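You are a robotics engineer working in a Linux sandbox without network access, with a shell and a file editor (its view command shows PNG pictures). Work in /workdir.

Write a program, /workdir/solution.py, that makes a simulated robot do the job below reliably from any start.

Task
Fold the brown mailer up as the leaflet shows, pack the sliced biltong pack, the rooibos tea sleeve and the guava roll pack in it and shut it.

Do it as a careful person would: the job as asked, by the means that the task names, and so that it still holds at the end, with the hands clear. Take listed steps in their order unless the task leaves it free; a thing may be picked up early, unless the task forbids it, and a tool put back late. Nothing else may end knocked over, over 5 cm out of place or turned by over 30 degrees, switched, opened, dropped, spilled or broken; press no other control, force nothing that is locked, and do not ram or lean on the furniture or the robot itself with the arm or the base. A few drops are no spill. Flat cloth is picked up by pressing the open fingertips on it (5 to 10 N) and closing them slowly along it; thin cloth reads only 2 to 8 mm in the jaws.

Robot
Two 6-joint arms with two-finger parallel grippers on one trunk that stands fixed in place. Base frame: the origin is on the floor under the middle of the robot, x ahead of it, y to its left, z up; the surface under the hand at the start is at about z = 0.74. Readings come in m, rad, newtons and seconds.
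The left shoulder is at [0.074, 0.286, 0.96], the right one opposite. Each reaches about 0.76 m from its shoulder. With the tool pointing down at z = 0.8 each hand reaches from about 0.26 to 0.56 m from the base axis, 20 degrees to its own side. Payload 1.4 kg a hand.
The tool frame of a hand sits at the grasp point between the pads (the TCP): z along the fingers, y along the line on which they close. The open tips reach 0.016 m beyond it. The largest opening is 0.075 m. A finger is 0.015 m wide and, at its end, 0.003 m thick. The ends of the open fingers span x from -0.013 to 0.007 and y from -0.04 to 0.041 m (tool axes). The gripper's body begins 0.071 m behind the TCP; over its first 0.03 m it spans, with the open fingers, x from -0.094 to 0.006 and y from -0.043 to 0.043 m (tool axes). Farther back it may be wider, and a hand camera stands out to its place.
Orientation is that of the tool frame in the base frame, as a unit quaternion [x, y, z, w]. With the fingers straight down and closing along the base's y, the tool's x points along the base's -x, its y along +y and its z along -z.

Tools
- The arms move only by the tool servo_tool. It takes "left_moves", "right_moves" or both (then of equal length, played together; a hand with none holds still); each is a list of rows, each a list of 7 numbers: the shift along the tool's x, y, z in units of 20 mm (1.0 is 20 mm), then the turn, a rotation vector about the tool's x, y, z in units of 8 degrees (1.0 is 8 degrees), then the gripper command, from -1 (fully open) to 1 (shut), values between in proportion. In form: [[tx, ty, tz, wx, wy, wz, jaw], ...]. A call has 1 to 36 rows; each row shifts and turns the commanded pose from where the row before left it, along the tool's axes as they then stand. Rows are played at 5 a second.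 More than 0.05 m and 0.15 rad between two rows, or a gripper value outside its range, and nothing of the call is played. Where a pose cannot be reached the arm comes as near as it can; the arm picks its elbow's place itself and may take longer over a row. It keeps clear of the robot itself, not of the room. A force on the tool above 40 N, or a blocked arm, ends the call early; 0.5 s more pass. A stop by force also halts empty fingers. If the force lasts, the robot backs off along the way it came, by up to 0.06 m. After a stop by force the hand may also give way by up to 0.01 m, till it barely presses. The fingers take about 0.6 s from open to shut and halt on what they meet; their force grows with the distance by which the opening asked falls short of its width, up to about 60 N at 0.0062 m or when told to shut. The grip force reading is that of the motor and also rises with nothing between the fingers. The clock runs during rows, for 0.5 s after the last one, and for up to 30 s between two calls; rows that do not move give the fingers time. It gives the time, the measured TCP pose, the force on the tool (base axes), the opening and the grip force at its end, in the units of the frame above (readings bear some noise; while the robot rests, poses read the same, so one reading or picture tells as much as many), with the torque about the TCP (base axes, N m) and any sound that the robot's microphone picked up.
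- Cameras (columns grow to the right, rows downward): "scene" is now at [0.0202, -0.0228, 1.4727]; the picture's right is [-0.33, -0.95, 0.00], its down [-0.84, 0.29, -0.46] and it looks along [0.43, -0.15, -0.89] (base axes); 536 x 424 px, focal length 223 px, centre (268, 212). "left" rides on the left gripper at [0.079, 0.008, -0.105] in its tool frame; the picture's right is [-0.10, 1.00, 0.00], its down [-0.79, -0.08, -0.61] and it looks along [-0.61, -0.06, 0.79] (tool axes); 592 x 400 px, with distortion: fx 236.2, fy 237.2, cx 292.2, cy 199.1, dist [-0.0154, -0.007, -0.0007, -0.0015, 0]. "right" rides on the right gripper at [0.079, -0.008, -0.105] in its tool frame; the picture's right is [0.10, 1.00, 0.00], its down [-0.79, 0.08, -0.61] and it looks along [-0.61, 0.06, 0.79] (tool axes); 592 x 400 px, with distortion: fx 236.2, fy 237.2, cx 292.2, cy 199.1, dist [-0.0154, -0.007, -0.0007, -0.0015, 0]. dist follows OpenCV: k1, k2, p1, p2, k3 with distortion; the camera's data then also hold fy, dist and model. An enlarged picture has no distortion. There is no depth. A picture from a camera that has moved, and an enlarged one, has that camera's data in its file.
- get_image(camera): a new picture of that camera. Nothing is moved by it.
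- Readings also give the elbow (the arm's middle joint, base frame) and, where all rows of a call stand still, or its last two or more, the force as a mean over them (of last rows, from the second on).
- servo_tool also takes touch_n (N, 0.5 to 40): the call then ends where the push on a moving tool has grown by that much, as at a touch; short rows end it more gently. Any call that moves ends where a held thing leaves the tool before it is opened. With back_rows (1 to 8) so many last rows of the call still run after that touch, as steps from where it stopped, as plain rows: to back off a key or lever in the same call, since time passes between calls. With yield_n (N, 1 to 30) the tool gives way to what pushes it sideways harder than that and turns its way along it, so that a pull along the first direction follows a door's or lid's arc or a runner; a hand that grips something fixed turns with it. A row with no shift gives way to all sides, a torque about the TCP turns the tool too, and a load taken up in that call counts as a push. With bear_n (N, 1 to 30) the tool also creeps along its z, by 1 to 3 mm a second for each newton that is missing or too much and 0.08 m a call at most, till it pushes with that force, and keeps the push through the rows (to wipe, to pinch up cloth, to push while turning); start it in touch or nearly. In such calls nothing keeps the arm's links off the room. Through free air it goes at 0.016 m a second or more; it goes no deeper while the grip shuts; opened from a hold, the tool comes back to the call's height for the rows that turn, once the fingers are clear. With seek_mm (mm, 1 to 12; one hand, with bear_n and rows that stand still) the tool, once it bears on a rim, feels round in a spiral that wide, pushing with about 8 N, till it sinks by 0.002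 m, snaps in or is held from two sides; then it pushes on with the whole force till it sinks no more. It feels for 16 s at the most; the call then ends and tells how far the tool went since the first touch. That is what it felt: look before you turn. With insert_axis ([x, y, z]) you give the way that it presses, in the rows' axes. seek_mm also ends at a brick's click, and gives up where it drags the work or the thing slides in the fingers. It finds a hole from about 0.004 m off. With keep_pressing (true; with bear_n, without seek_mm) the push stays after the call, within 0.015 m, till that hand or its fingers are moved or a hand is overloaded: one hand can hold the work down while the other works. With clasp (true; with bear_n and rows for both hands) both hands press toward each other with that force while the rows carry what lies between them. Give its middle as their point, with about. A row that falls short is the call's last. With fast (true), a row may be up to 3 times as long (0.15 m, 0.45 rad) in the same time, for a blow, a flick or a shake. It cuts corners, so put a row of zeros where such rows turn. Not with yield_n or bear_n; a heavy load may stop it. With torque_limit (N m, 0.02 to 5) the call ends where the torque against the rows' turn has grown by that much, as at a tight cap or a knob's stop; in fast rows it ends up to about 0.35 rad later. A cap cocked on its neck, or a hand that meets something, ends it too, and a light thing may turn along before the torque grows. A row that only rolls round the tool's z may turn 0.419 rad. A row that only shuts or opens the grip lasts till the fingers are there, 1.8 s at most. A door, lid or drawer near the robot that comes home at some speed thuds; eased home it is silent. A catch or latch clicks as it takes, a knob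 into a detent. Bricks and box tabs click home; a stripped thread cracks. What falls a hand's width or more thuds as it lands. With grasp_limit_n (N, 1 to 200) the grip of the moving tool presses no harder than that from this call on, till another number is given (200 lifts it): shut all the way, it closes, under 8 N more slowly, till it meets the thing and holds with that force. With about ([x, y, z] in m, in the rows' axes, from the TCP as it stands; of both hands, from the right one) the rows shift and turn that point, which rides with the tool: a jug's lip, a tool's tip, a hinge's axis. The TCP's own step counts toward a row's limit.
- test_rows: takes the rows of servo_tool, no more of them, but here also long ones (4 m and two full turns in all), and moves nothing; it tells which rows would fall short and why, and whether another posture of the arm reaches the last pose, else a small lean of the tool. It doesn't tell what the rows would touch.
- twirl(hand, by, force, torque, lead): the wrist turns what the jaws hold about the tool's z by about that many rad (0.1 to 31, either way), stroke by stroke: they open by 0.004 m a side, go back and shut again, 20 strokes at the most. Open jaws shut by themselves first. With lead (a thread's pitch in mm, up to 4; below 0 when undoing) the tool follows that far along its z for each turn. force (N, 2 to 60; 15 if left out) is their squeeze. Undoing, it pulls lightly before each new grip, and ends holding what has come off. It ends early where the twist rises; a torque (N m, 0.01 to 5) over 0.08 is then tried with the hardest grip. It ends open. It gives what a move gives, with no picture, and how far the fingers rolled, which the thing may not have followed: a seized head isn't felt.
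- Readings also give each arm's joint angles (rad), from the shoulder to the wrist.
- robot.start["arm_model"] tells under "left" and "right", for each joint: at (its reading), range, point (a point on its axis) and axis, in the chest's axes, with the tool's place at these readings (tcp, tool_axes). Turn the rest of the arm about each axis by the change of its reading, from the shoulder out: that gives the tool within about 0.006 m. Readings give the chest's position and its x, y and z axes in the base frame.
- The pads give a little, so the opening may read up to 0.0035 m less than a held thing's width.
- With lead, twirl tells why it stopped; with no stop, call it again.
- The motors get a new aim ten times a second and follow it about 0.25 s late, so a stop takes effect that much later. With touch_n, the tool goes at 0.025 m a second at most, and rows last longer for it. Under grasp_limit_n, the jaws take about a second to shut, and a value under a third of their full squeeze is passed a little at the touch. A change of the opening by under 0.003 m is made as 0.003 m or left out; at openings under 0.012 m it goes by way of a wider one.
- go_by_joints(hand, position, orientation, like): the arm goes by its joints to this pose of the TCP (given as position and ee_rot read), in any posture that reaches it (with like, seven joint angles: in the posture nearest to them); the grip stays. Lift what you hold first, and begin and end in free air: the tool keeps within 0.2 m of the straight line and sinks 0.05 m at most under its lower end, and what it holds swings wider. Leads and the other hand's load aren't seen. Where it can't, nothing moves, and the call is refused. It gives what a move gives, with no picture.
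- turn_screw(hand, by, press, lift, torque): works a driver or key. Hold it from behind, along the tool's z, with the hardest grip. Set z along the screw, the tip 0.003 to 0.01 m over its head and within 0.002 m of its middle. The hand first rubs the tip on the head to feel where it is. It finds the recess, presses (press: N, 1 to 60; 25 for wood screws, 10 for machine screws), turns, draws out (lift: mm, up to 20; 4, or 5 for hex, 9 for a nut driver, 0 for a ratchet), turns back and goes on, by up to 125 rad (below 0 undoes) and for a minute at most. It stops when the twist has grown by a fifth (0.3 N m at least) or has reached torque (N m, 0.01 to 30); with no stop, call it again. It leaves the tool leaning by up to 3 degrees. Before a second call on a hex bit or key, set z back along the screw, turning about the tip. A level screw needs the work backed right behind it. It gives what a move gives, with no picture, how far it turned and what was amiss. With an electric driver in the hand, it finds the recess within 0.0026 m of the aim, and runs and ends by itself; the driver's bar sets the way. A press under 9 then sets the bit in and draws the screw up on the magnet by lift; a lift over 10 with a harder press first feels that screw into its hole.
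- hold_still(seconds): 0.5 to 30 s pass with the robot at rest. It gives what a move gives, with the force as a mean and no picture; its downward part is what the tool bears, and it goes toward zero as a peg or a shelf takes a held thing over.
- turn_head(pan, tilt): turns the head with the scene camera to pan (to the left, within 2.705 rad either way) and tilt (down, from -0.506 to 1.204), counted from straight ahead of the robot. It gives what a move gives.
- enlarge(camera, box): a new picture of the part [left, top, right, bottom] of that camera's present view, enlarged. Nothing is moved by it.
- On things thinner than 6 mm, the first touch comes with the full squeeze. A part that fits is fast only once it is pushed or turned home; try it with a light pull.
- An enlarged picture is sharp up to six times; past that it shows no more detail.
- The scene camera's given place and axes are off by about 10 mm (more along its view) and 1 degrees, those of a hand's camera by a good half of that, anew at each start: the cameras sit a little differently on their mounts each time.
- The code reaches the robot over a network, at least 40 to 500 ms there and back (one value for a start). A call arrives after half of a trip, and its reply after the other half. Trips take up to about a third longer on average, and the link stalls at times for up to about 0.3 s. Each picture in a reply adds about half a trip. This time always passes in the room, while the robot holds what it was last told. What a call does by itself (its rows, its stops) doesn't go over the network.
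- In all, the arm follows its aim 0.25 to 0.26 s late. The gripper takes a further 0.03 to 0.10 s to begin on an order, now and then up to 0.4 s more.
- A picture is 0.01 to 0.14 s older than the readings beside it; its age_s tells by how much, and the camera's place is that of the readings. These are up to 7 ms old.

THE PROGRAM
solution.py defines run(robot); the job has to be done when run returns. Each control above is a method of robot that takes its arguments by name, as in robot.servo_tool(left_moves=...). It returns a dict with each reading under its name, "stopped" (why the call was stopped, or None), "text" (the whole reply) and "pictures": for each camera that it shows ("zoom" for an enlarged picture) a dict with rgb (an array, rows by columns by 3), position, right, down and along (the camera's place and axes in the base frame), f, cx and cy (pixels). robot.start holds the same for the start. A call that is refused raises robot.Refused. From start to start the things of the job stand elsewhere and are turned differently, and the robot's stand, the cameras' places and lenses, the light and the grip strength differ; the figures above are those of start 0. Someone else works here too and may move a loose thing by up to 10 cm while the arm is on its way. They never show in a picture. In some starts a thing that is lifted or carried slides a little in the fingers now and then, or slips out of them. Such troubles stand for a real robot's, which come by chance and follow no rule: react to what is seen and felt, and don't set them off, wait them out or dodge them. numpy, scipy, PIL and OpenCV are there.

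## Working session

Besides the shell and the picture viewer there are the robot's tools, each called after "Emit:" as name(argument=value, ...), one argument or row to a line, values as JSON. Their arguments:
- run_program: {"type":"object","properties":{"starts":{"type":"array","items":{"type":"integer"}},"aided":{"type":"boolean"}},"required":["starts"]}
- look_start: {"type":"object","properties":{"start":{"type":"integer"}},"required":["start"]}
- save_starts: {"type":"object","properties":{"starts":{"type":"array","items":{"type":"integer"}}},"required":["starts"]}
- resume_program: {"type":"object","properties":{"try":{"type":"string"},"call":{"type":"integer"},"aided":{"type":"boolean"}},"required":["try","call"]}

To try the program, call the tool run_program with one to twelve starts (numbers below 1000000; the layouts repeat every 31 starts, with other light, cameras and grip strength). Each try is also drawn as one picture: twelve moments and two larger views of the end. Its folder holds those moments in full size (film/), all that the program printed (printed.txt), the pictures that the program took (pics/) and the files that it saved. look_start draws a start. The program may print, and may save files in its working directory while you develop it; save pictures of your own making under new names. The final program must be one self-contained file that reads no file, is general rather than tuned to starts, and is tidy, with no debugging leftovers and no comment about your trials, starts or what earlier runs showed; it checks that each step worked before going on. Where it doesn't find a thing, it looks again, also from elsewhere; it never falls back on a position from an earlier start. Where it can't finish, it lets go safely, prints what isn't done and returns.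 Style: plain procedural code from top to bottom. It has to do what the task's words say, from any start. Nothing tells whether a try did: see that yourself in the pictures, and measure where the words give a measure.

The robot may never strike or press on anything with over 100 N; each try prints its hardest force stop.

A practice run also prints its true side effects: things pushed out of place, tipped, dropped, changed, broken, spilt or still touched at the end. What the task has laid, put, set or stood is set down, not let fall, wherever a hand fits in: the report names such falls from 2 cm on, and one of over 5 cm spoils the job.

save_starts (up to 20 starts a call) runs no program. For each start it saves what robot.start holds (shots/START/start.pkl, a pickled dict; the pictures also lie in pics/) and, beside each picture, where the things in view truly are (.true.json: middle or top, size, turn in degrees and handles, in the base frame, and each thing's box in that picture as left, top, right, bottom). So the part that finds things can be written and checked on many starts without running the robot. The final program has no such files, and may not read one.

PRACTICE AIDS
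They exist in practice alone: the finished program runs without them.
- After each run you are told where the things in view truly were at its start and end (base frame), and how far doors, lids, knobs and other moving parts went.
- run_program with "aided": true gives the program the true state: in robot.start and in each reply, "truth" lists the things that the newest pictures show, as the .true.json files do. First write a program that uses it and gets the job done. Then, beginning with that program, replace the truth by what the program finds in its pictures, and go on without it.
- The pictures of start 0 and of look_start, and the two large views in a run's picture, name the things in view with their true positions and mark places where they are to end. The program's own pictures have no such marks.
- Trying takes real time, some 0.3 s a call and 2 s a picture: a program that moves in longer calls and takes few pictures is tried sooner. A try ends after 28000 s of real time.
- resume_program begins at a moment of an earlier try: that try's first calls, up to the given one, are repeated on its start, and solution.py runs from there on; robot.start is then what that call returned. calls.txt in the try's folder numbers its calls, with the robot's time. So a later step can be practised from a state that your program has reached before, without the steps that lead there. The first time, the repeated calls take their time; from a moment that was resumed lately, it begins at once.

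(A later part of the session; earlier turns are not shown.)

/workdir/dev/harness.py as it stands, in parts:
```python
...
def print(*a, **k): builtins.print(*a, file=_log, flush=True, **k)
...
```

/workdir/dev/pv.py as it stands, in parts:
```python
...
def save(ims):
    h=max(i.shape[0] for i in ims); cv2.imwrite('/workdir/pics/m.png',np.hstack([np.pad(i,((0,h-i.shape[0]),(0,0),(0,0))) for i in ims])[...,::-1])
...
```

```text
truly, parts that move: brown mailer right back ear turns from 90 (shut) to 0 (open) degrees: 0 at the start, 0 to 172 on the way, 89.6 at the end; brown mailer right inner wall turns from 90 (shut) to 0 (open) degrees: 0 at the start, 0 to 110.5 on the way, 87.2 at the end; brown mailer right wall top turns from 90 (shut) to 0 (open) degrees: 0 at the start, 0 to 97.4 on the way, 92.3 at the end; brown mailer left outer wall turns from 90 (shut) to 0 (open) degrees: 0 at the start, 0 to 90.3 on the way, 89.6 at the end; brown mailer right outer wall turns from 90 (shut) to 0 (open) degrees: -0 at the start, -0 to 90.3 on the way, 89.6 at the end; brown mailer left back ear turns from 90 (shut) to 0 (open) degrees: 0 at the start, 0 to 172 on the way, 89.6 at the end; brown mailer left wall top turns from 90 (shut) to 0 (open) degrees: 0 at the start, 0 to 98.5 on the way, 90 at the end; brown mailer right lid wing turns from 90 (shut) to 0 (open) degrees: 0 at the start, -1.3 to 172 on the way, 99.5 at the end
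The mailer is folded, packed and shut.

start 413: the program ran to its end; ended at 705 s after 363 calls; force stops 0; side effects: none; picture: runs/122_start413/film.png
truly, at the start (base frame, m): brown mailer middle [0.449, 0.006, 0.741], turned -41.0 degrees; sliced biltong pack middle [0.479, 0.329, 0.748], turned -158.0 degrees; brown mailer inside top [0.452, 0.009, 0.743], turned -41.0 degrees; rooibos tea sleeve middle [0.545, -0.336, 0.749], turned -143.0 degrees; guava roll pack middle [0.372, -0.393, 0.748], turned 12.0 degrees; brown mailer front wall middle [0.384, -0.068, 0.741], turned to 0.0 degrees (shut 90.0, open 0.0); brown mailer right front ear middle [0.481, -0.151, 0.741], turned to -0.0 degrees (shut 90.0, open 0.0); brown mailer left front ear middle [0.289, 0.018, 0.741], turned to -0.0 degrees (shut 90.0, open 0.0); brown mailer left lid wing middle [0.489, 0.23, 0.741], turned to 0.0 degrees (shut 90.0, open 0.0); brown mailer right outer wall middle [0.554, -0.087, 0.741], turned to 0.0 degrees (shut 90.0, open 0.0); brown mailer right wall top middle [0.584, -0.114, 0.741], turned to 0.0 degrees (shut 90.0, open 0.0); brown mailer left back ear middle [0.418, 0.163, 0.741], turned to 0.0 degrees (shut 90.0, open 0.0); brown mailer right inner wall middle [0.613, -0.14, 0.741], turned to 0.0 degrees (shut 90.0, open 0.0); brown mailer left inner wall middle [0.285, 0.151, 0.741], turned to 0.0 degrees (shut 90.0, open 0.0); brown mailer left outer wall middle [0.344, 0.098, 0.741], turned to 0.0 degrees (shut 90.0, open 0.0); brown mailer left wall top middle [0.314, 0.125, 0.741], turned to 0.0 degrees (shut 90.0, open 0.0)
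truly, at the end (base frame, m): brown mailer left wall top middle [0.398, 0.1, 0.815], turned to 90.1 degrees (shut 90.0, open 0.0); brown mailer right wall top middle [0.401, -0.101, 0.815], turned to 90.3 degrees (shut 90.0, open 0.0); brown mailer left front ear middle [0.364, 0.099, 0.777], turned to 89.7 degrees (shut 90.0, open 0.0); brown mailer left outer wall middle [0.398, 0.103, 0.778], turned to 89.6 degrees (shut 90.0, open 0.0); brown mailer left lid wing middle [0.399, 0.088, 0.785], turned to 97.3 degrees (shut 90.0, open 0.0); brown mailer right outer wall middle [0.401, -0.104, 0.778], turned to 89.6 degrees (shut 90.0, open 0.0); brown mailer right lid wing middle [0.402, -0.088, 0.785], turned to 99.3 degrees (shut 90.0, open 0.0); brown mailer left inner wall middle [0.398, 0.096, 0.779], turned to 89.4 degrees (shut 90.0, open 0.0); brown mailer right inner wall middle [0.401, -0.097, 0.779], turned to 89.2 degrees (shut 90.0, open 0.0); brown mailer lid middle [0.4, 0.0, 0.812], turned to 91.2 degrees (shut 90.0, open 0.0); brown mailer front wall middle [0.337, -0.001, 0.778], turned to 89.3 degrees (shut 90.0, open 0.0); brown mailer tuck flap middle [0.341, -0.001, 0.777], turned to 88.5 degrees (shut 90.0, open 0.0); brown mailer back wall middle [0.46, 0.0, 0.778], turned to 91.0 degrees (shut 90.0, open 0.0)
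truly, parts that move: brown mailer front wall turns from 90 (shut) to 0 (open) degrees: 0 at the start, 0 to 160.9 on the way, 89.3 at the end; brown mailer right front ear turns from 90 (shut) to 0 (open) degrees: -0 at the start, -77.2 to 172 on the way, 89.7 at the end; brown mailer left front ear turns from 90 (shut) to 0 (open) degrees: -0 at the start, -77.2 to 172 on the way, 89.7 at the end; brown mailer left lid wing turns from 90 (shut) to 0 (open) degrees: 0 at the start, -1.7 to 172 on the way, 97.3 at the end; brown mailer right outer wall turns from 90 (shut) to 0 (open) degrees: 0 at the start, 0 to 90.3 on the way, 89.6 at the end; brown mailer right wall top turns from 90 (shut) to 0 (open) degrees: 0 at the start, 0 to 98.4 on the way, 90.3 at the end; brown mailer left back ear turns from 90 (shut) to 0 (open) degrees: 0 at the start, 0 to 172 on the way, 89.6 at the end; brown mailer right inner wall turns from 90 (shut) to 0 (open) degrees: 0 at the start, 0 to 109.9 on the way, 89.2 at the end
The mailer is folded, packed and shut.

start 416: the program ran to its end; ended at 737 s after 347 calls; force stops 0; side effects: none; picture: runs/122_start416/film.png
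truly, at the start (base frame, m): brown mailer middle [0.302, -0.104, 0.741], turned -75.0 degrees; sliced biltong pack middle [0.481, 0.413, 0.748], turned -61.0 degrees; brown mailer inside top [0.305, -0.103, 0.743], turned -75.0 degrees; rooibos tea sleeve middle [0.462, -0.472, 0.749], turned -4.0 degrees; guava roll pack middle [0.229, -0.426, 0.748], turned 118.0 degrees; brown mailer left outer wall middle [0.266, 0.032, 0.741], turned to 0.0 degrees (shut 90.0, open 0.0); brown mailer left wall top middle [0.256, 0.07, 0.741], turned to 0.0 degrees (shut 90.0, open 0.0); brown mailer left front ear middle [0.176, -0.005, 0.741], turned to -0.0 degrees (shut 90.0, open 0.0); brown mailer left inner wall middle [0.246, 0.108, 0.741], turned to 0.0 degrees (shut 90.0, open 0.0); brown mailer left back ear middle [0.363, 0.044, 0.741], turned to 0.0 degrees (shut 90.0, open 0.0); brown mailer front wall middle [0.207, -0.128, 0.741], turned to 0.0 degrees (shut 90.0, open 0.0); brown mailer back wall middle [0.396, -0.079, 0.741], turned to -0.0 degrees (shut 90.0, open 0.0); brown mailer right inner wall middle [0.357, -0.316, 0.741], turned to 0.0 degrees (shut 90.0, open 0.0); brown mailer right wall top middle [0.347, -0.278, 0.741], turned to 0.0 degrees (shut 90.0, open 0.0); brown mailer right outer wall middle [0.337, -0.239, 0.741], turned to -0.0 degrees (shut 90.0, open 0.0); brown mailer right front ear middle [0.24, -0.252, 0.741], turned to -0.0 degrees (shut 90.0, open 0.0)
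truly, at the end (base frame, m): brown mailer middle [0.396, -0.005, 0.741], turned -90.0 degrees; brown mailer right wall top middle [0.396, -0.105, 0.814], turned to 92.6 degrees (shut 90.0, open 0.0); brown mailer left wall top middle [0.397, 0.095, 0.814], turned to 91.1 degrees (shut 90.0, open 0.0); brown mailer right front ear middle [0.361, -0.105, 0.777], turned to 89.7 degrees (shut 90.0, open 0.0); brown mailer left front ear middle [0.362, 0.095, 0.777], turned to 89.6 degrees (shut 90.0, open 0.0); brown mailer right outer wall middle [0.396, -0.108, 0.778], turned to 89.6 degrees (shut 90.0, open 0.0); brown mailer left outer wall middle [0.397, 0.099, 0.778], turned to 89.6 degrees (shut 90.0, open 0.0); brown mailer right lid wing middle [0.397, -0.092, 0.785], turned to 99.4 degrees (shut 90.0, open 0.0); brown mailer left lid wing middle [0.398, 0.083, 0.785], turned to 99.4 degrees (shut 90.0, open 0.0); brown mailer right inner wall middle [0.396, -0.101, 0.778], turned to 86.9 degrees (shut 90.0, open 0.0); brown mailer left inner wall middle [0.397, 0.091, 0.778], turned to 88.4 degrees (shut 90.0, open 0.0); brown mailer lid middle [0.396, -0.005, 0.812], turned to 91.2 degrees (shut 90.0, open 0.0); brown mailer front wall middle [0.334, -0.005, 0.778], turned to 89.3 degrees (shut 90.0, open 0.0); brown mailer tuck flap middle [0.337, -0.005, 0.777], turned to 88.4 degrees (shut 90.0, open 0.0); brown mailer back wall middle [0.457, -0.005, 0.778], turned to 91.0 degrees (shut 90.0, open 0.0)
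truly, parts that move: brown mailer left outer wall turns from 90 (shut) to 0 (open) degrees: 0 at the start, 0 to 90.3 on the way, 89.6 at the end; brown mailer left wall top turns from 90 (shut) to 0 (open) degrees: 0 at the start, 0 to 98.8 on the way, 91.1 at the end; brown mailer left front ear turns from 90 (shut) to 0 (open) degrees: -0 at the start, -77.5 to 172 on the way, 89.6 at the end; brown mailer left inner wall turns from 90 (shut) to 0 (open) degrees: 0 at the start, 0 to 108.7 on the way, 88.4 at the end; brown mailer left back ear turns from 90 (shut) to 0 (open) degrees: 0 at the start, 0 to 172 on the way, 89.6 at the end; brown mailer front wall turns from 90 (shut) to 0 (open) degrees: 0 at the start, 0 to 161 on the way, 89.3 at the end; brown mailer back wall turns from 90 (shut) to 0 (open) degrees: -0 at the start, -0 to 91 on the way, 91 at the end; brown mailer right inner wall turns from 90 (shut) to 0 (open) degrees: 0 at the start, 0 to 109 on the way, 86.9 at the end
The mailer is folded, packed and shut.

start 417: the program ran to its end; ended at 940 s after 394 calls; force stops 0; side effects: none; picture: runs/122_start417/film.png
truly, at the start (base frame, m): brown mailer middle [0.44, 0.078, 0.741], turned -64.0 degrees; sliced biltong pack middle [0.314, 0.469, 0.748], turned -47.0 degrees; brown mailer inside top [0.443, 0.08, 0.743], turned -64.0 degrees; rooibos tea sleeve middle [0.301, -0.386, 0.749], turned -14.0 degrees; guava roll pack middle [0.317, -0.187, 0.748], turned -126.0 degrees; brown mailer left outer wall middle [0.378, 0.204, 0.741], turned to 0.0 degrees (shut 90.0, open 0.0); brown mailer left wall top middle [0.361, 0.24, 0.741], turned to 0.0 degrees (shut 90.0, open 0.0); brown mailer left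 front ear middle [0.297, 0.151, 0.741], turned to -0.0 degrees (shut 90.0, open 0.0); brown mailer left inner wall middle [0.344, 0.275, 0.741], turned to 0.0 degrees (shut 90.0, open 0.0); brown mailer left back ear middle [0.471, 0.235, 0.741], turned to 0.0 degrees (shut 90.0, open 0.0); brown mailer front wall middle [0.352, 0.036, 0.741], turned to 0.0 degrees (shut 90.0, open 0.0); brown mailer back wall middle [0.528, 0.121, 0.741], turned to -0.0 degrees (shut 90.0, open 0.0); brown mailer left lid wing middle [0.562, 0.271, 0.741], turned to 0.0 degrees (shut 90.0, open 0.0); brown mailer right front ear middle [0.409, -0.079, 0.741], turned to -0.0 degrees (shut 90.0, open 0.0); brown mailer lid middle [0.614, 0.163, 0.741], turned to -0.0 degrees (shut 90.0, open 0.0); brown mailer right outer wall middle [0.501, -0.048, 0.741], turned to 0.0 degrees (shut 90.0, open 0.0)
truly, at the end (base frame, m): brown mailer middle [0.389, -0.003, 0.741], turned -89.0 degrees; brown mailer left wall top middle [0.388, 0.097, 0.815], turned to 90.2 degrees (shut 90.0, open 0.0); brown mailer right wall top middle [0.391, -0.103, 0.814], turned to 92.2 degrees (shut 90.0, open 0.0); brown mailer right front ear middle [0.357, -0.103, 0.777], turned to 89.6 degrees (shut 90.0, open 0.0); brown mailer left front ear middle [0.354, 0.097, 0.777], turned to 89.6 degrees (shut 90.0, open 0.0); brown mailer left outer wall middle [0.388, 0.101, 0.778], turned to 89.6 degrees (shut 90.0, open 0.0); brown mailer left lid wing middle [0.389, 0.084, 0.785], turned to 100.2 degrees (shut 90.0, open 0.0); brown mailer right outer wall middle [0.391, -0.106, 0.778], turned to 89.6 degrees (shut 90.0, open 0.0); brown mailer right lid wing middle [0.392, -0.09, 0.785], turned to 100.3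 degrees (shut 90.0, open 0.0); brown mailer left inner wall middle [0.388, 0.094, 0.779], turned to 89.2 degrees (shut 90.0, open 0.0); brown mailer right inner wall middle [0.391, -0.099, 0.778], turned to 87.2 degrees (shut 90.0, open 0.0); brown mailer lid middle [0.39, -0.003, 0.812], turned to 91.4 degrees (shut 90.0, open 0.0); brown mailer front wall middle [0.327, -0.004, 0.778], turned to 89.3 degrees (shut 90.0, open 0.0); brown mailer tuck flap middle [0.331, -0.004, 0.777], turned to 88.3 degrees (shut 90.0, open 0.0); brown mailer back wall middle [0.45, -0.002, 0.778], turned to 90.8 degrees (shut 90.0, open 0.0)
truly, parts that move: brown mailer left outer wall turns from 90 (shut) to 0 (open) degrees: 0 at the start, 0 to 90.3 on the way, 89.6 at the end; brown mailer left wall top turns from 90 (shut) to 0 (open) degrees: 0 at the start, 0 to 98.5 on the way, 90.2 at the end; brown mailer left front ear turns from 90 (shut) to 0 (open) degrees: -0 at the start, -77.7 to 172 on the way, 89.6 at the end; brown mailer left inner wall turns from 90 (shut) to 0 (open) degrees: 0 at the start, 0 to 110.9 on the way, 89.2 at the end; brown mailer left back ear turns from 90 (shut) to 0 (open) degrees: 0 at the start, 0 to 172 on the way, 89.6 at the end; brown mailer front wall turns from 90 (shut) to 0 (open) degrees: 0 at the start, 0 to 161.1 on the way, 89.3 at the end; brown mailer back wall turns from 90 (shut) to 0 (open) degrees: -0 at the start, -0 to 91 on the way, 90.8 at the end; brown mailer left lid wing turns from 90 (shut) to 0 (open) degrees: 0 at the start, -1.3 to 172 on the way, 100.2 at the end
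The mailer is folded, packed and shut.

start 419: the program ran to its end; ended at 782 s after 389 calls; force stops 0; side effects: none; picture: runs/122_start419/film.png
truly, at the start (base frame, m): brown mailer middle [0.444, 0.093, 0.741], turned 41.0 degrees; sliced biltong pack middle [0.295, 0.449, 0.748], turned 49.0 degrees; brown mailer inside top [0.442, 0.096, 0.743], turned 41.0 degrees; rooibos tea sleeve middle [0.365, -0.279, 0.749], turned 158.0 degrees; guava roll pack middle [0.215, -0.27, 0.748], turned -47.0 degrees; brown mailer lid middle [0.317, 0.241, 0.741], turned to -0.0 degrees (shut 90.0, open 0.0); brown mailer left inner wall middle [0.278, -0.05, 0.741], turned to 0.0 degrees (shut 90.0, open 0.0); brown mailer left wall top middle [0.308, -0.024, 0.741], turned to 0.0 degrees (shut 90.0, open 0.0); brown mailer back wall middle [0.38, 0.168, 0.741], turned to -0.0 degrees (shut 90.0, open 0.0); brown mailer left front ear middle [0.411, -0.063, 0.741], turned to -0.0 degrees (shut 90.0, open 0.0); brown mailer left outer wall middle [0.338, 0.002, 0.741], turned to 0.0 degrees (shut 90.0, open 0.0); brown mailer left lid wing middle [0.227, 0.163, 0.741], turned to 0.0 degrees (shut 90.0, open 0.0); brown mailer tuck flap middle [0.257, 0.311, 0.741], turned to -0.0 degrees (shut 90.0, open 0.0); brown mailer right lid wing middle [0.408, 0.319, 0.741], turned to 0.0 degrees (shut 90.0, open 0.0); brown mailer left back ear middle [0.284, 0.083, 0.741], turned to 0.0 degrees (shut 90.0, open 0.0); brown mailer right back ear middle [0.478, 0.25, 0.741], turned to 0.0 degrees (shut 90.0, open 0.0)
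truly, at the end (base frame, m): brown mailer left wall top middle [0.406, 0.095, 0.815], turned to 90.3 degrees (shut 90.0, open 0.0); brown mailer right wall top middle [0.405, -0.105, 0.814], turned to 91.2 degrees (shut 90.0, open 0.0); brown mailer left front ear middle [0.372, 0.095, 0.777], turned to 89.7 degrees (shut 90.0, open 0.0); brown mailer left outer wall middle [0.406, 0.099, 0.778], turned to 89.6 degrees (shut 90.0, open 0.0); brown mailer left lid wing middle [0.407, 0.083, 0.785], turned to 99.2 degrees (shut 90.0, open 0.0); brown mailer right outer wall middle [0.405, -0.108, 0.778], turned to 89.6 degrees (shut 90.0, open 0.0); brown mailer right lid wing middle [0.406, -0.093, 0.785], turned to 99.2 degrees (shut 90.0, open 0.0); brown mailer left inner wall middle [0.406, 0.091, 0.778], turned to 89.1 degrees (shut 90.0, open 0.0); brown mailer right inner wall middle [0.405, -0.101, 0.778], turned to 88.2 degrees (shut 90.0, open 0.0); brown mailer lid middle [0.406, -0.005, 0.812], turned to 91.2 degrees (shut 90.0, open 0.0); brown mailer front wall middle [0.343, -0.005, 0.778], turned to 89.3 degrees (shut 90.0, open 0.0); brown mailer tuck flap middle [0.347, -0.005, 0.777], turned to 88.4 degrees (shut 90.0, open 0.0); brown mailer back wall middle [0.466, -0.005, 0.778], turned to 91.0 degrees (shut 90.0, open 0.0); leaflet middle [0.7, -0.399, 0.873], turned -72.0 degrees
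truly, parts that move: brown mailer lid turns from 90 (shut) to 0 (open) degrees: -0 at the start, -12.4 to 91.2 on the way, 91.2 at the end; brown mailer left inner wall turns from 90 (shut) to 0 (open) degrees: 0 at the start, 0 to 111.6 on the way, 89.1 at the end; brown mailer left wall top turns from 90 (shut) to 0 (open) degrees: 0 at the start, -0.1 to 98.4 on the way, 90.3 at the end; brown mailer back wall turns from 90 (shut) to 0 (open) degrees: -0 at the start, -0 to 91 on the way, 91 at the end; brown mailer left front ear turns from 90 (shut) to 0 (open) degrees: -0 at the start, -76.8 to 172 on the way, 89.7 at the end; brown mailer left outer wall turns from 90 (shut) to 0 (open) degrees: 0 at the start, 0 to 90.3 on the way, 89.6 at the end; brown mailer left lid wing turns from 90 (shut) to 0 (open) degrees: 0 at the start, -1.5 to 172 on the way, 99.2 at the end; brown mailer tuck flap turns from 90 (shut) to 0 (open) degrees: -0 at the start, -1.2 to 114.3 on the way, 88.4 at the end
The mailer is folded, packed and shut.

start 420: the program ran to its end; ended at 740 s after 371 calls; force stops 0; side effects: none; picture: runs/122_start420/film.png
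truly, at the start (base frame, m): brown mailer middle [0.352, -0.11, 0.741], turned -111.0 degrees; sliced biltong pack middle [0.4, 0.258, 0.748], turned 118.0 degrees; brown mailer inside top [0.355, -0.112, 0.743], turned -111.0 degrees; rooibos tea sleeve middle [0.479, -0.383, 0.749], turned 142.0 degrees; guava roll pack middle [0.493, -0.521, 0.748], turned 70.0 degrees; brown mailer front wall middle [0.261, -0.075, 0.741], turned to 0.0 degrees (shut 90.0, open 0.0); brown mailer left front ear middle [0.308, 0.044, 0.741], turned to -0.0 degrees (shut 90.0, open 0.0); brown mailer left outer wall middle [0.403, 0.02, 0.741], turned to 0.0 degrees (shut 90.0, open 0.0); brown mailer left wall top middle [0.417, 0.057, 0.741], turned to 0.0 degrees (shut 90.0, open 0.0); brown mailer right front ear middle [0.215, -0.194, 0.741], turned to -0.0 degrees (shut 90.0, open 0.0); brown mailer left inner wall middle [0.431, 0.094, 0.741], turned to 0.0 degrees (shut 90.0, open 0.0); brown mailer back wall middle [0.443, -0.146, 0.741], turned to -0.0 degrees (shut 90.0, open 0.0); brown mailer left back ear middle [0.488, -0.027, 0.741], turned to 0.0 degrees (shut 90.0, open 0.0); brown mailer right outer wall middle [0.301, -0.241, 0.741], turned to 0.0 degrees (shut 90.0, open 0.0); brown mailer right wall top middle [0.286, -0.278, 0.741], turned to 0.0 degrees (shut 90.0, open 0.0); brown mailer right back ear middle [0.395, -0.264, 0.741], turned to 0.0 degrees (shut 90.0, open 0.0)
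truly, at the end (base frame, m): brown mailer middle [0.398, -0.008, 0.741], turned -90.0 degrees; brown mailer right wall top middle [0.399, -0.108, 0.814], turned to 92.8 degrees (shut 90.0, open 0.0); brown mailer left wall top middle [0.398, 0.093, 0.814], turned to 91.3 degrees (shut 90.0, open 0.0); brown mailer right front ear middle [0.365, -0.108, 0.777], turned to 89.8 degrees (shut 90.0, open 0.0); brown mailer left front ear middle [0.363, 0.092, 0.777], turned to 89.6 degrees (shut 90.0, open 0.0); brown mailer right outer wall middle [0.399, -0.111, 0.778], turned to 89.6 degrees (shut 90.0, open 0.0); brown mailer right lid wing middle [0.4, -0.095, 0.785], turned to 99.4 degrees (shut 90.0, open 0.0); brown mailer left outer wall middle [0.398, 0.096, 0.778], turned to 89.6 degrees (shut 90.0, open 0.0); brown mailer left lid wing middle [0.399, 0.08, 0.785], turned to 99.1 degrees (shut 90.0, open 0.0); brown mailer right inner wall middle [0.399, -0.104, 0.778], turned to 86.7 degrees (shut 90.0, open 0.0); brown mailer left inner wall middle [0.398, 0.089, 0.778], turned to 88.1 degrees (shut 90.0, open 0.0); brown mailer lid middle [0.399, -0.008, 0.812], turned to 91.2 degrees (shut 90.0, open 0.0); brown mailer front wall middle [0.336, -0.008, 0.778], turned to 89.3 degrees (shut 90.0, open 0.0); brown mailer tuck flap middle [0.339, -0.008, 0.777], turned to 88.4 degrees (shut 90.0, open 0.0); brown mailer back wall middle [0.459, -0.007, 0.778], turned to 91.0 degrees (shut 90.0, open 0.0)
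truly, parts that move: brown mailer front wall turns from 90 (shut) to 0 (open) degrees: 0 at the start, 0 to 160.9 on the way, 89.3 at the end; brown mailer left front ear turns from 90 (shut) to 0 (open) degrees: -0 at the start, -77.2 to 172.1 on the way, 89.6 at the end; brown mailer left outer wall turns from 90 (shut) to 0 (open) degrees: 0 at the start, 0 to 90.3 on the way, 89.6 at the end; brown mailer left wall top turns from 90 (shut) to 0 (open) degrees: 0 at the start, 0 to 98.9 on the way, 91.3 at the end; brown mailer right front ear turns from 90 (shut) to 0 (open) degrees: -0 at the start, -77.2 to 172 on the way, 89.8 at the end; brown mailer left inner wall turns from 90 (shut) to 0 (open) degrees: 0 at the start, 0 to 110 on the way, 88.1 at the end; brown mailer back wall turns from 90 (shut) to 0 (open) degrees: -0 at the start, -0 to 91.1 on the way, 91 at the end; brown mailer left back ear turns from 90 (shut) to 0 (open) degrees: 0 at the start, 0 to 172 on the way, 89.6 at the end
The mailer is folded, packed and shut.

start 423: the program ran to its end; ended at 727 s after 381 calls; force stops 0; side effects: none; picture: runs/122_start423/film.png
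truly, at the start (base frame, m): brown mailer middle [0.338, -0.005, 0.741], turned -90.0 degrees; sliced biltong pack middle [0.489, 0.254, 0.748], turned 97.0 degrees; brown mailer inside top [0.342, -0.005, 0.743], turned -90.0 degrees; rooibos tea sleeve middle [0.555, -0.252, 0.749], turned 84.0 degrees; guava roll pack middle [0.264, -0.362, 0.748], turned -164.0 degrees; brown mailer right inner wall middle [0.338, -0.224, 0.741], turned to 0.0 degrees (shut 90.0, open 0.0); brown mailer right wall top middle [0.338, -0.185, 0.741], turned to 0.0 degrees (shut 90.0, open 0.0); brown mailer left outer wall middle [0.338, 0.135, 0.741], turned to 0.0 degrees (shut 90.0, open 0.0); brown mailer right outer wall middle [0.338, -0.145, 0.741], turned to -0.0 degrees (shut 90.0, open 0.0); brown mailer left wall top middle [0.338, 0.175, 0.741], turned to 0.0 degrees (shut 90.0, open 0.0); brown mailer left front ear middle [0.241, 0.123, 0.741], turned to -0.0 degrees (shut 90.0, open 0.0); brown mailer left back ear middle [0.435, 0.123, 0.741], turned to 0.0 degrees (shut 90.0, open 0.0); brown mailer right back ear middle [0.435, -0.132, 0.741], turned to 0.0 degrees (shut 90.0, open 0.0); brown mailer right front ear middle [0.241, -0.132, 0.741], turned to -0.0 degrees (shut 90.0, open 0.0); brown mailer left inner wall middle [0.338, 0.214, 0.741], turned to 0.0 degrees (shut 90.0, open 0.0); brown mailer front wall middle [0.24, -0.005, 0.741], turned to 0.0 degrees (shut 90.0, open 0.0)
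truly, at the end (base frame, m): brown mailer middle [0.403, -0.004, 0.741], turned -87.0 degrees; brown mailer right wall top middle [0.408, -0.104, 0.814], turned to 93.0 degrees (shut 90.0, open 0.0); brown mailer left wall top middle [0.398, 0.096, 0.814], turned to 93.1 degrees (shut 90.0, open 0.0); brown mailer right front ear middle [0.374, -0.106, 0.777], turned to 89.6 degrees (shut 90.0, open 0.0); brown mailer left front ear middle [0.364, 0.094, 0.777], turned to 89.7 degrees (shut 90.0, open 0.0); brown mailer right outer wall middle [0.408, -0.108, 0.778], turned to 89.6 degrees (shut 90.0, open 0.0); brown mailer right lid wing middle [0.409, -0.092, 0.785], turned to 99.2 degrees (shut 90.0, open 0.0); brown mailer left outer wall middle [0.398, 0.099, 0.778], turned to 89.6 degrees (shut 90.0, open 0.0); brown mailer left lid wing middle [0.4, 0.083, 0.785], turned to 99.0 degrees (shut 90.0, open 0.0); brown mailer right inner wall middle [0.408, -0.101, 0.778], turned to 86.5 degrees (shut 90.0, open 0.0); brown mailer left inner wall middle [0.399, 0.092, 0.778], turned to 86.4 degrees (shut 90.0, open 0.0); brown mailer lid middle [0.404, -0.004, 0.812], turned to 91.2 degrees (shut 90.0, open 0.0); brown mailer front wall middle [0.341, -0.007, 0.778], turned to 89.3 degrees (shut 90.0, open 0.0); brown mailer tuck flap middle [0.344, -0.007, 0.777], turned to 88.4 degrees (shut 90.0, open 0.0); brown mailer back wall middle [0.464, -0.001, 0.778], turned to 91.0 degrees (shut 90.0, open 0.0)
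truly, parts that move: brown mailer right inner wall turns from 90 (shut) to 0 (open) degrees: 0 at the start, 0 to 111.4 on the way, 86.5 at the end; brown mailer right wall top turns from 90 (shut) to 0 (open) degrees: 0 at the start, 0 to 98.3 on the way, 93 at the end; brown mailer left outer wall turns from 90 (shut) to 0 (open) degrees: 0 at the start, 0 to 90.3 on the way, 89.6 at the end; brown mailer right outer wall turns from 90 (shut) to 0 (open) degrees: -0 at the start, -0 to 90.3 on the way, 89.6 at the end; brown mailer left wall top turns from 90 (shut) to 0 (open) degrees: 0 at the start, 0 to 98.7 on the way, 93.1 at the end; brown mailer left front ear turns from 90 (shut) to 0 (open) degrees: -0 at the start, -77.1 to 172 on the way, 89.7 at the end; brown mailer left back ear turns from 90 (shut) to 0 (open) degrees: 0 at the start, 0 to 172 on the way, 89.6 at the end; brown mailer right back ear turns from 90 (shut) to 0 (open) degrees: 0 at the start, 0 to 172 on the way, 89.6 at the end
The mailer is folded, packed and shut.

start 429: the program ran to its end; ended at 917 s after 399 calls; force stops 0; side effects: none; picture: runs/122_start429/film.png
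truly, at the start (base frame, m): brown mailer middle [0.364, 0.018, 0.741], turned -109.0 degrees; sliced biltong pack middle [0.476, 0.338, 0.748], turned 4.0 degrees; brown mailer inside top [0.368, 0.016, 0.743], turned -109.0 degrees; rooibos tea sleeve middle [0.521, -0.291, 0.749], turned 32.0 degrees; guava roll pack middle [0.232, -0.412, 0.748], turned -163.0 degrees; brown mailer right wall top middle [0.305, -0.152, 0.741], turned to 0.0 degrees (shut 90.0, open 0.0); brown mailer right inner wall middle [0.293, -0.19, 0.741], turned to 0.0 degrees (shut 90.0, open 0.0); brown mailer right outer wall middle [0.318, -0.115, 0.741], turned to -0.0 degrees (shut 90.0, open 0.0); brown mailer right front ear middle [0.231, -0.072, 0.741], turned to -0.0 degrees (shut 90.0, open 0.0); brown mailer right back ear middle [0.414, -0.134, 0.741], turned to 0.0 degrees (shut 90.0, open 0.0); brown mailer right lid wing middle [0.509, -0.159, 0.741], turned to 0.0 degrees (shut 90.0, open 0.0); brown mailer front wall middle [0.271, 0.049, 0.741], turned to 0.0 degrees (shut 90.0, open 0.0); brown mailer left inner wall middle [0.435, 0.225, 0.741], turned to 0.0 degrees (shut 90.0, open 0.0); brown mailer back wall middle [0.457, -0.014, 0.741], turned to -0.0 degrees (shut 90.0, open 0.0); brown mailer left wall top middle [0.422, 0.188, 0.741], turned to 0.0 degrees (shut 90.0, open 0.0); brown mailer left front ear middle [0.314, 0.17, 0.741], turned to -0.0 degrees (shut 90.0, open 0.0)
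truly, at the end (base frame, m): brown mailer middle [0.405, -0.003, 0.741], turned -89.0 degrees; brown mailer left wall top middle [0.404, 0.097, 0.814], turned to 92.1 degrees (shut 90.0, open 0.0); brown mailer right wall top middle [0.406, -0.103, 0.814], turned to 90.8 degrees (shut 90.0, open 0.0); brown mailer left front ear middle [0.369, 0.097, 0.777], turned to 89.6 degrees (shut 90.0, open 0.0); brown mailer right front ear middle [0.372, -0.103, 0.777], turned to 89.6 degrees (shut 90.0, open 0.0); brown mailer left outer wall middle [0.403, 0.101, 0.778], turned to 89.6 degrees (shut 90.0, open 0.0); brown mailer left lid wing middle [0.405, 0.084, 0.785], turned to 99.9 degrees (shut 90.0, open 0.0); brown mailer right outer wall middle [0.406, -0.106, 0.778], turned to 89.6 degrees (shut 90.0, open 0.0); brown mailer right lid wing middle [0.407, -0.09, 0.785], turned to 100.0 degrees (shut 90.0, open 0.0); brown mailer left inner wall middle [0.404, 0.094, 0.778], turned to 87.4 degrees (shut 90.0, open 0.0); brown mailer right inner wall middle [0.406, -0.099, 0.778], turned to 88.7 degrees (shut 90.0, open 0.0); brown mailer lid middle [0.405, -0.003, 0.812], turned to 91.2 degrees (shut 90.0, open 0.0); brown mailer front wall middle [0.343, -0.003, 0.778], turned to 89.3 degrees (shut 90.0, open 0.0); brown mailer tuck flap middle [0.346, -0.003, 0.777], turned to 88.4 degrees (shut 90.0, open 0.0); brown mailer back wall middle [0.465, -0.002, 0.778], turned to 91.0 degrees (shut 90.0, open 0.0)
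truly, parts that move: brown mailer right wall top turns from 90 (shut) to 0 (open) degrees: 0 at the start, 0 to 98.5 on the way, 90.8 at the end; brown mailer right inner wall turns from 90 (shut) to 0 (open) degrees: 0 at the start, 0 to 110.2 on the way, 88.7 at the end; brown mailer right outer wall turns from 90 (shut) to 0 (open) degrees: -0 at the start, -0 to 90.3 on the way, 89.6 at the end; brown mailer right front ear turns from 90 (shut) to 0 (open) degrees: -0 at the start, -77.2 to 172.1 on the way, 89.6 at the end; brown mailer right back ear turns from 90 (shut) to 0 (open) degrees: 0 at the start, 0 to 172 on the way, 89.6 at the end; brown mailer right lid wing turns from 90 (shut) to 0 (open) degrees: 0 at the start, 0 to 172 on the way, 100 at the end; brown mailer front wall turns from 90 (shut) to 0 (open) degrees: 0 at the start, 0 to 160.9 on the way, 89.3 at the end; brown mailer left inner wall turns from 90 (shut) to 0 (open) degrees: 0 at the start, 0 to 110.2 on the way, 87.4 at the end
The mailer is folded, packed and shut.

start 431: the program ran to its end; ended at 755 s after 367 calls; force stops 0; side effects: none; picture: runs/122_start431/film.png
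truly, at the start (base frame, m): brown mailer middle [0.298, 0.025, 0.741], turned -99.0 degrees; sliced biltong pack middle [0.547, 0.372, 0.748], turned 175.0 degrees; brown mailer inside top [0.302, 0.024, 0.743], turned -99.0 degrees; rooibos tea sleeve middle [0.553, -0.378, 0.749], turned 57.0 degrees; guava roll pack middle [0.405, -0.347, 0.748], turned 118.0 degrees; brown mailer left outer wall middle [0.319, 0.163, 0.741], turned to 0.0 degrees (shut 90.0, open 0.0); brown mailer left wall top middle [0.326, 0.203, 0.741], turned to 0.0 degrees (shut 90.0, open 0.0); brown mailer left back ear middle [0.413, 0.136, 0.741], turned to 0.0 degrees (shut 90.0, open 0.0); brown mailer left front ear middle [0.222, 0.166, 0.741], turned to -0.0 degrees (shut 90.0, open 0.0); brown mailer right wall top middle [0.27, -0.153, 0.741], turned to 0.0 degrees (shut 90.0, open 0.0); brown mailer back wall middle [0.395, 0.01, 0.741], turned to -0.0 degrees (shut 90.0, open 0.0); brown mailer right inner wall middle [0.264, -0.191, 0.741], turned to 0.0 degrees (shut 90.0, open 0.0); brown mailer right outer wall middle [0.276, -0.113, 0.741], turned to -0.0 degrees (shut 90.0, open 0.0); brown mailer left inner wall middle [0.332, 0.242, 0.741], turned to 0.0 degrees (shut 90.0, open 0.0); brown mailer front wall middle [0.201, 0.04, 0.741], turned to 0.0 degrees (shut 90.0, open 0.0); brown mailer right back ear middle [0.374, -0.116, 0.741], turned to 0.0 degrees (shut 90.0, open 0.0)
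truly, at the end (base frame, m): brown mailer middle [0.407, -0.001, 0.741], turned -91.0 degrees; brown mailer left wall top middle [0.41, 0.099, 0.815], turned to 88.9 degrees (shut 90.0, open 0.0); brown mailer right wall top middle [0.405, -0.101, 0.814], turned to 92.8 degrees (shut 90.0, open 0.0); brown mailer left front ear middle [0.375, 0.1, 0.777], turned to 89.6 degrees (shut 90.0, open 0.0); brown mailer right front ear middle [0.371, -0.1, 0.777], turned to 89.6 degrees (shut 90.0, open 0.0); brown mailer left outer wall middle [0.41, 0.103, 0.778], turned to 89.6 degrees (shut 90.0, open 0.0); brown mailer left lid wing middle [0.411, 0.087, 0.785], turned to 99.1 degrees (shut 90.0, open 0.0); brown mailer right outer wall middle [0.405, -0.104, 0.778], turned to 89.6 degrees (shut 90.0, open 0.0); brown mailer right lid wing middle [0.407, -0.088, 0.785], turned to 99.8 degrees (shut 90.0, open 0.0); brown mailer left inner wall middle [0.409, 0.096, 0.779], turned to 90.6 degrees (shut 90.0, open 0.0); brown mailer right inner wall middle [0.405, -0.097, 0.778], turned to 86.6 degrees (shut 90.0, open 0.0); brown mailer lid middle [0.408, -0.001, 0.812], turned to 91.4 degrees (shut 90.0, open 0.0); brown mailer front wall middle [0.345, 0.001, 0.778], turned to 89.4 degrees (shut 90.0, open 0.0); brown mailer tuck flap middle [0.348, 0.001, 0.777], turned to 88.2 degrees (shut 90.0, open 0.0); brown mailer back wall middle [0.468, -0.002, 0.778], turned to 90.8 degrees (shut 90.0, open 0.0)
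truly, parts that move: brown mailer left outer wall turns from 90 (shut) to 0 (open) degrees: 0 at the start, 0 to 90.1 on the way, 89.6 at the end; brown mailer left wall top turns from 90 (shut) to 0 (open) degrees: 0 at the start, 0 to 98.6 on the way, 88.9 at the end; brown mailer left back ear turns from 90 (shut) to 0 (open) degrees: 0 at the start, 0 to 172 on the way, 89.6 at the end; brown mailer left front ear turns from 90 (shut) to 0 (open) degrees: -0 at the start, -77.6 to 172 on the way, 89.6 at the end; brown mailer right wall top turns from 90 (shut) to 0 (open) degrees: 0 at the start, 0 to 98.4 on the way, 92.8 at the end; brown mailer back wall turns from 90 (shut) to 0 (open) degrees: -0 at the start, -0 to 91.1 on the way, 90.8 at the end; brown mailer right inner wall turns from 90 (shut) to 0 (open) degrees: 0 at the start, 0 to 110 on the way, 86.6 at the end; brown mailer right outer wall turns from 90 (shut) to 0 (open) degrees: -0 at the start, -0 to 90.3 on the way, 89.6 at the end
The mailer is folded, packed and shut.

start 432: the program ran to its end; ended at 717 s after 361 calls; force stops 0; side effects: none; picture: runs/122_start432/film.png
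truly, at the start (base frame, m): brown mailer middle [0.405, -0.014, 0.741], turned -89.0 degrees; sliced biltong pack middle [0.619, 0.365, 0.748], turned -82.0 degrees; brown mailer inside top [0.409, -0.014, 0.743], turned -89.0 degrees; rooibos tea sleeve middle [0.627, -0.298, 0.749], turned 152.0 degrees; guava roll pack middle [0.372, -0.407, 0.748], turned -63.0 degrees; brown mailer left front ear middle [0.306, 0.111, 0.741], turned to -0.0 degrees (shut 90.0, open 0.0); brown mailer right inner wall middle [0.411, -0.233, 0.741], turned to 0.0 degrees (shut 90.0, open 0.0); brown mailer right wall top middle [0.41, -0.194, 0.741], turned to 0.0 degrees (shut 90.0, open 0.0); brown mailer right front ear middle [0.312, -0.144, 0.741], turned to -0.0 degrees (shut 90.0, open 0.0); brown mailer right outer wall middle [0.409, -0.154, 0.741], turned to -0.0 degrees (shut 90.0, open 0.0); brown mailer front wall middle [0.308, -0.017, 0.741], turned to 0.0 degrees (shut 90.0, open 0.0); brown mailer left outer wall middle [0.402, 0.126, 0.741], turned to 0.0 degrees (shut 90.0, open 0.0); brown mailer left wall top middle [0.401, 0.165, 0.741], turned to 0.0 degrees (shut 90.0, open 0.0); brown mailer left inner wall middle [0.4, 0.205, 0.741], turned to 0.0 degrees (shut 90.0, open 0.0); brown mailer right back ear middle [0.505, -0.14, 0.741], turned to 0.0 degrees (shut 90.0, open 0.0); brown mailer left back ear middle [0.499, 0.116, 0.741], turned to 0.0 degrees (shut 90.0, open 0.0)
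truly, at the end (base frame, m): brown mailer right wall top middle [0.415, -0.096, 0.814], turned to 92.4 degrees (shut 90.0, open 0.0); brown mailer left wall top middle [0.412, 0.104, 0.814], turned to 90.8 degrees (shut 90.0, open 0.0); brown mailer left front ear middle [0.378, 0.104, 0.777], turned to 89.6 degrees (shut 90.0, open 0.0); brown mailer right outer wall middle [0.415, -0.1, 0.778], turned to 89.6 degrees (shut 90.0, open 0.0); brown mailer right lid wing middle [0.416, -0.084, 0.785], turned to 99.4 degrees (shut 90.0, open 0.0); brown mailer left outer wall middle [0.412, 0.107, 0.778], turned to 89.6 degrees (shut 90.0, open 0.0); brown mailer right inner wall middle [0.415, -0.092, 0.778], turned to 87.0 degrees (shut 90.0, open 0.0); brown mailer left lid wing middle [0.414, 0.092, 0.785], turned to 99.2 degrees (shut 90.0, open 0.0); brown mailer left inner wall middle [0.412, 0.1, 0.778], turned to 88.6 degrees (shut 90.0, open 0.0); brown mailer lid middle [0.414, 0.004, 0.812], turned to 91.2 degrees (shut 90.0, open 0.0); brown mailer front wall middle [0.352, 0.003, 0.778], turned to 89.3 degrees (shut 90.0, open 0.0); brown mailer tuck flap middle [0.355, 0.003, 0.777], turned to 88.4 degrees (shut 90.0, open 0.0); brown mailer back wall middle [0.475, 0.005, 0.778], turned to 91.0 degrees (shut 90.0, open 0.0)
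truly, parts that move: brown mailer left front ear turns from 90 (shut) to 0 (open) degrees: -0 at the start, -78.4 to 172 on the way, 89.6 at the end; brown mailer right inner wall turns from 90 (shut) to 0 (open) degrees: 0 at the start, 0 to 110.8 on the way, 87 at the end; brown mailer right wall top turns from 90 (shut) to 0 (open) degrees: 0 at the start, 0 to 94.1 on the way, 92.4 at the end; brown mailer right front ear turns from 90 (shut) to 0 (open) degrees: -0 at the start, -78.4 to 172.1 on the way, 89.7 at the end; brown mailer right outer wall turns from 90 (shut) to 0 (open) degrees: -0 at the start, -0 to 90.4 on the way, 89.6 at the end; brown mailer front wall turns from 90 (shut) to 0 (open) degrees: 0 at the start, 0 to 161.3 on the way, 89.3 at the end; brown mailer left outer wall turns from 90 (shut) to 0 (open) degrees: 0 at the start, 0 to 90.3 on the way, 89.6 at the end; brown mailer left wall top turns from 90 (shut) to 0 (open) degrees: 0 at the start, 0 to 98.5 on the way, 90.8 at the end
The mailer is folded, packed and shut.
```

```bash
cd /workdir && cat /tmp/mm.py; python /tmp/mm.py 122; python - <<'E'
from PIL import Image, ImageDraw
import glob
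ds=sorted(glob.glob('runs/122_*'))
print(sorted(glob.glob(ds[0]+'/film/*')), Image.open(ds[0]+'/film.png').size)
E
```

```text
import glob,json,sys,numpy as np
from PIL import Image, ImageDraw
runs=sorted(glob.glob(f'/workdir/runs/{sys.argv[1]}_*')); W,H=222,150
M=Image.new('RGB',(W*6,H*((len(runs)+1)//2)))
for k,r in enumerate(runs):
    sel=[]
    for f in sorted(glob.glob(r+'/pics/*.png')):
        if 'left' in f[-10:] or 'right' in f[-10:]:
            P=json.load(open(f[:-4]+'.json')); p=np.array(P['position']); a=np.array(P['along']); n=int(f.split('/')[-1][:3])
            if n>230 and 0.3<p[0]<0.45 and abs(p[1])<0.16 and p[2]>0.93 and a[2]<-0.55: sel.append(f)
    print(r[-8:],[s.split('/')[-1][:-4] for s in sel])
    for j,f in enumerate(sel[:3]):
        im=Image.open(f).convert('RGB').crop((110,0,480,250)).resize((W,H),Image.LANCZOS); ImageDraw.Draw(im).text((3,3),r[-3:],fill=(255,255,0)); M.paste(im,((k%2*3+j)*W,k//2*H))
M.save('/workdir/pics/m.png')
start404 ['297_left', '317_right', '337_right']
start408 ['244_right', '331_left', '351_right', '371_right']
start410 ['299_left', '319_right', '340_right']
start413 ['299_left', '319_right', '340_right']
start416 ['281_left', '301_right', '322_right']
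start417 ['318_left', '338_right', '377_right']
start419 ['239_right', '324_left', '344_right', '366_right']
start420 ['308_left', '331_right', '351_right']
start423 ['319_left', '339_right', '359_right']
start429 ['340_left', '360_right', '381_right']
start431 ['292_left', '322_right', '342_right']
start432 ['295_left', '315_right', '336_right']
['runs/122_start404/film/00_0s.png', 'runs/122_start404/film/01_33s.png', 'runs/122_start404/film/02_44s.png', 'runs/122_start404/film/03_81s.png', 'runs/122_start404/film/04_106s.png', 'runs/122_start404/film/05_138s.png', 'runs/122_start404/film/06_194s.png', 'runs/122_start404/film/07_283s.png', 'runs/122_start404/film/08_393s.png', 'runs/122_start404/film/09_547s.png', 'runs/122_start404/film/10_607s.png', 'runs/122_start404/film/11_689s.png'] (1280, 1000)
```

View /workdir/pics/m.png

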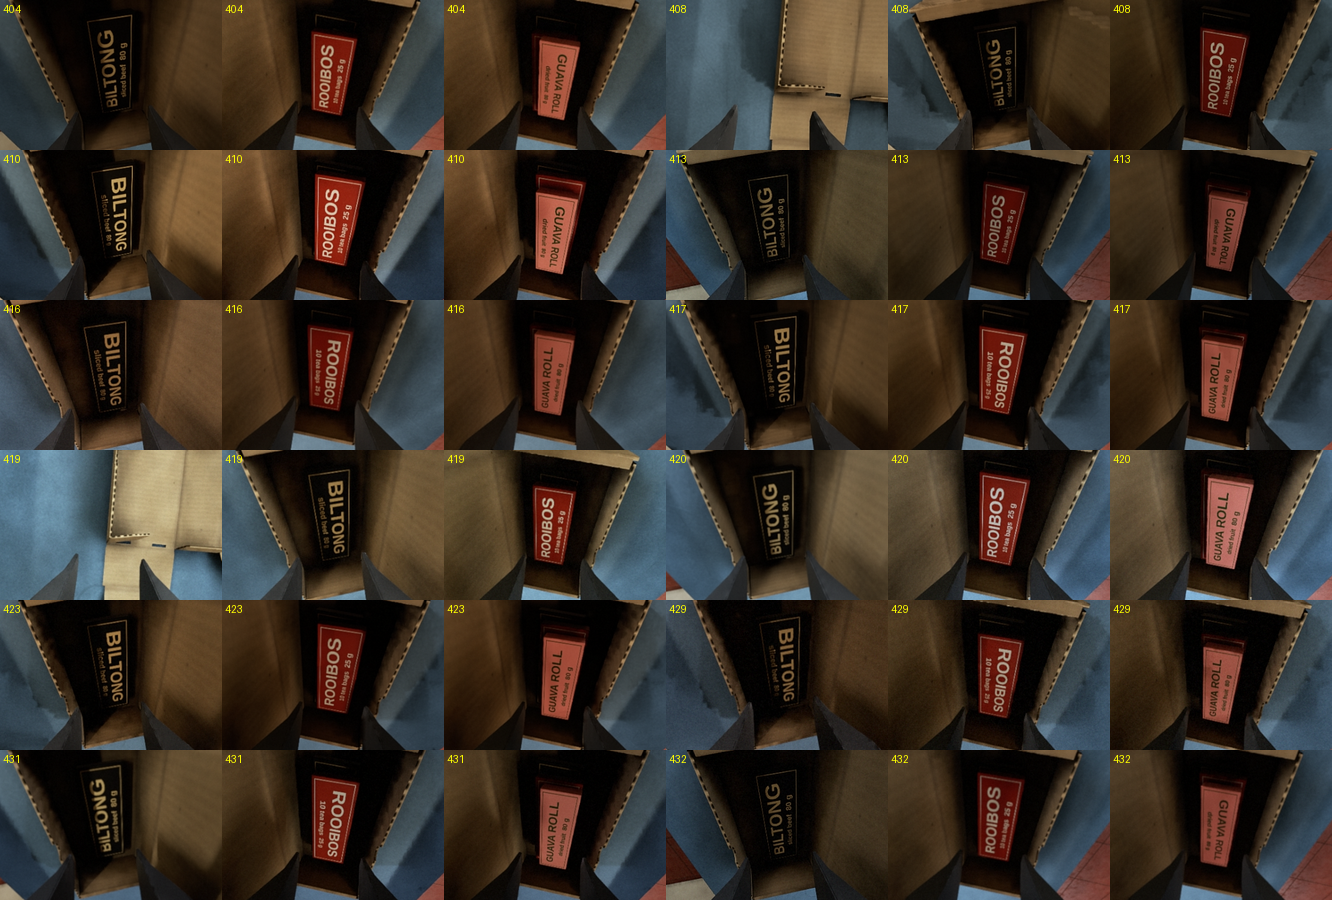

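```bash
cd /workdir && python - <<'E'
from PIL import Image, ImageDraw
import glob
fs=[sorted(glob.glob(d+'/film/*'))[-1] for d in sorted(glob.glob('runs/122_*'))]
fs+=['runs/122_start408/pics/371_right.png','runs/122_start419/pics/366_right.png']
W,H=330,240
M=Image.new('RGB',(W*5,H*3))
for i,f in enumerate(fs):
    im=Image.open(f).convert('RGB'); im.thumbnail((W,H)); ImageDraw.Draw(im).text((2,2),f.split('/')[1][-3:],fill='yellow'); M.paste(im,((i%5)*W,(i//5)*H))
M.save('pics/end122.png')
def rng(s,a,b): return [f for f in sorted(glob.glob(f'runs/122_start{s}/pics/*.png')) if a<=int(f.split('/')[-1][:3])<=b]
fs=rng(417,338,377)+rng(431,292,322)
print([f[14:] for f in fs])
W,H=330,224
M=Image.new('RGB',(W*5,H*((len(fs)+4)//5)))
for i,f in enumerate(fs):
    im=Image.open(f).convert('RGB'); im.thumbnail((W,H)); ImageDraw.Draw(im).text((2,2),f.split('/')[1][-3:]+' '+f.split('/')[-1],fill='yellow'); M.paste(im,((i%5)*W,(i//5)*H))
M.save('pics/slip122.png')
E
cat runs/122_*/printed.txt | sort | uniq -c; grep -n "go_by_joints" runs/122_start410/calls.txt | tr '\n' ';' | cut -c1-900
```

```text
['417/pics/338_right.png', '417/pics/342_right.png', '417/pics/353_zoom.png', '417/pics/355_left.png', '417/pics/356_zoom.png', '417/pics/358_right.png', '417/pics/361_right.png', '417/pics/367_zoom.png', '417/pics/373_zoom.png', '417/pics/377_right.png', '431/pics/292_left.png', '431/pics/297_right.png', '431/pics/303_right.png', '431/pics/306_right.png', '431/pics/312_zoom.png', '431/pics/318_zoom.png', '431/pics/322_right.png']
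     12 The mailer is folded, packed and shut.
1:1 1.5 s go_by_joints;2:2 2.5 s go_by_joints;209:209 438.1 s go_by_joints;210:210 439.0 s go_by_joints;228:228 477.4 s go_by_joints;229:229 478.4 s go_by_joints;354:354 728.3 s go_by_joints;355:355 729.2 s go_by_joints;
```

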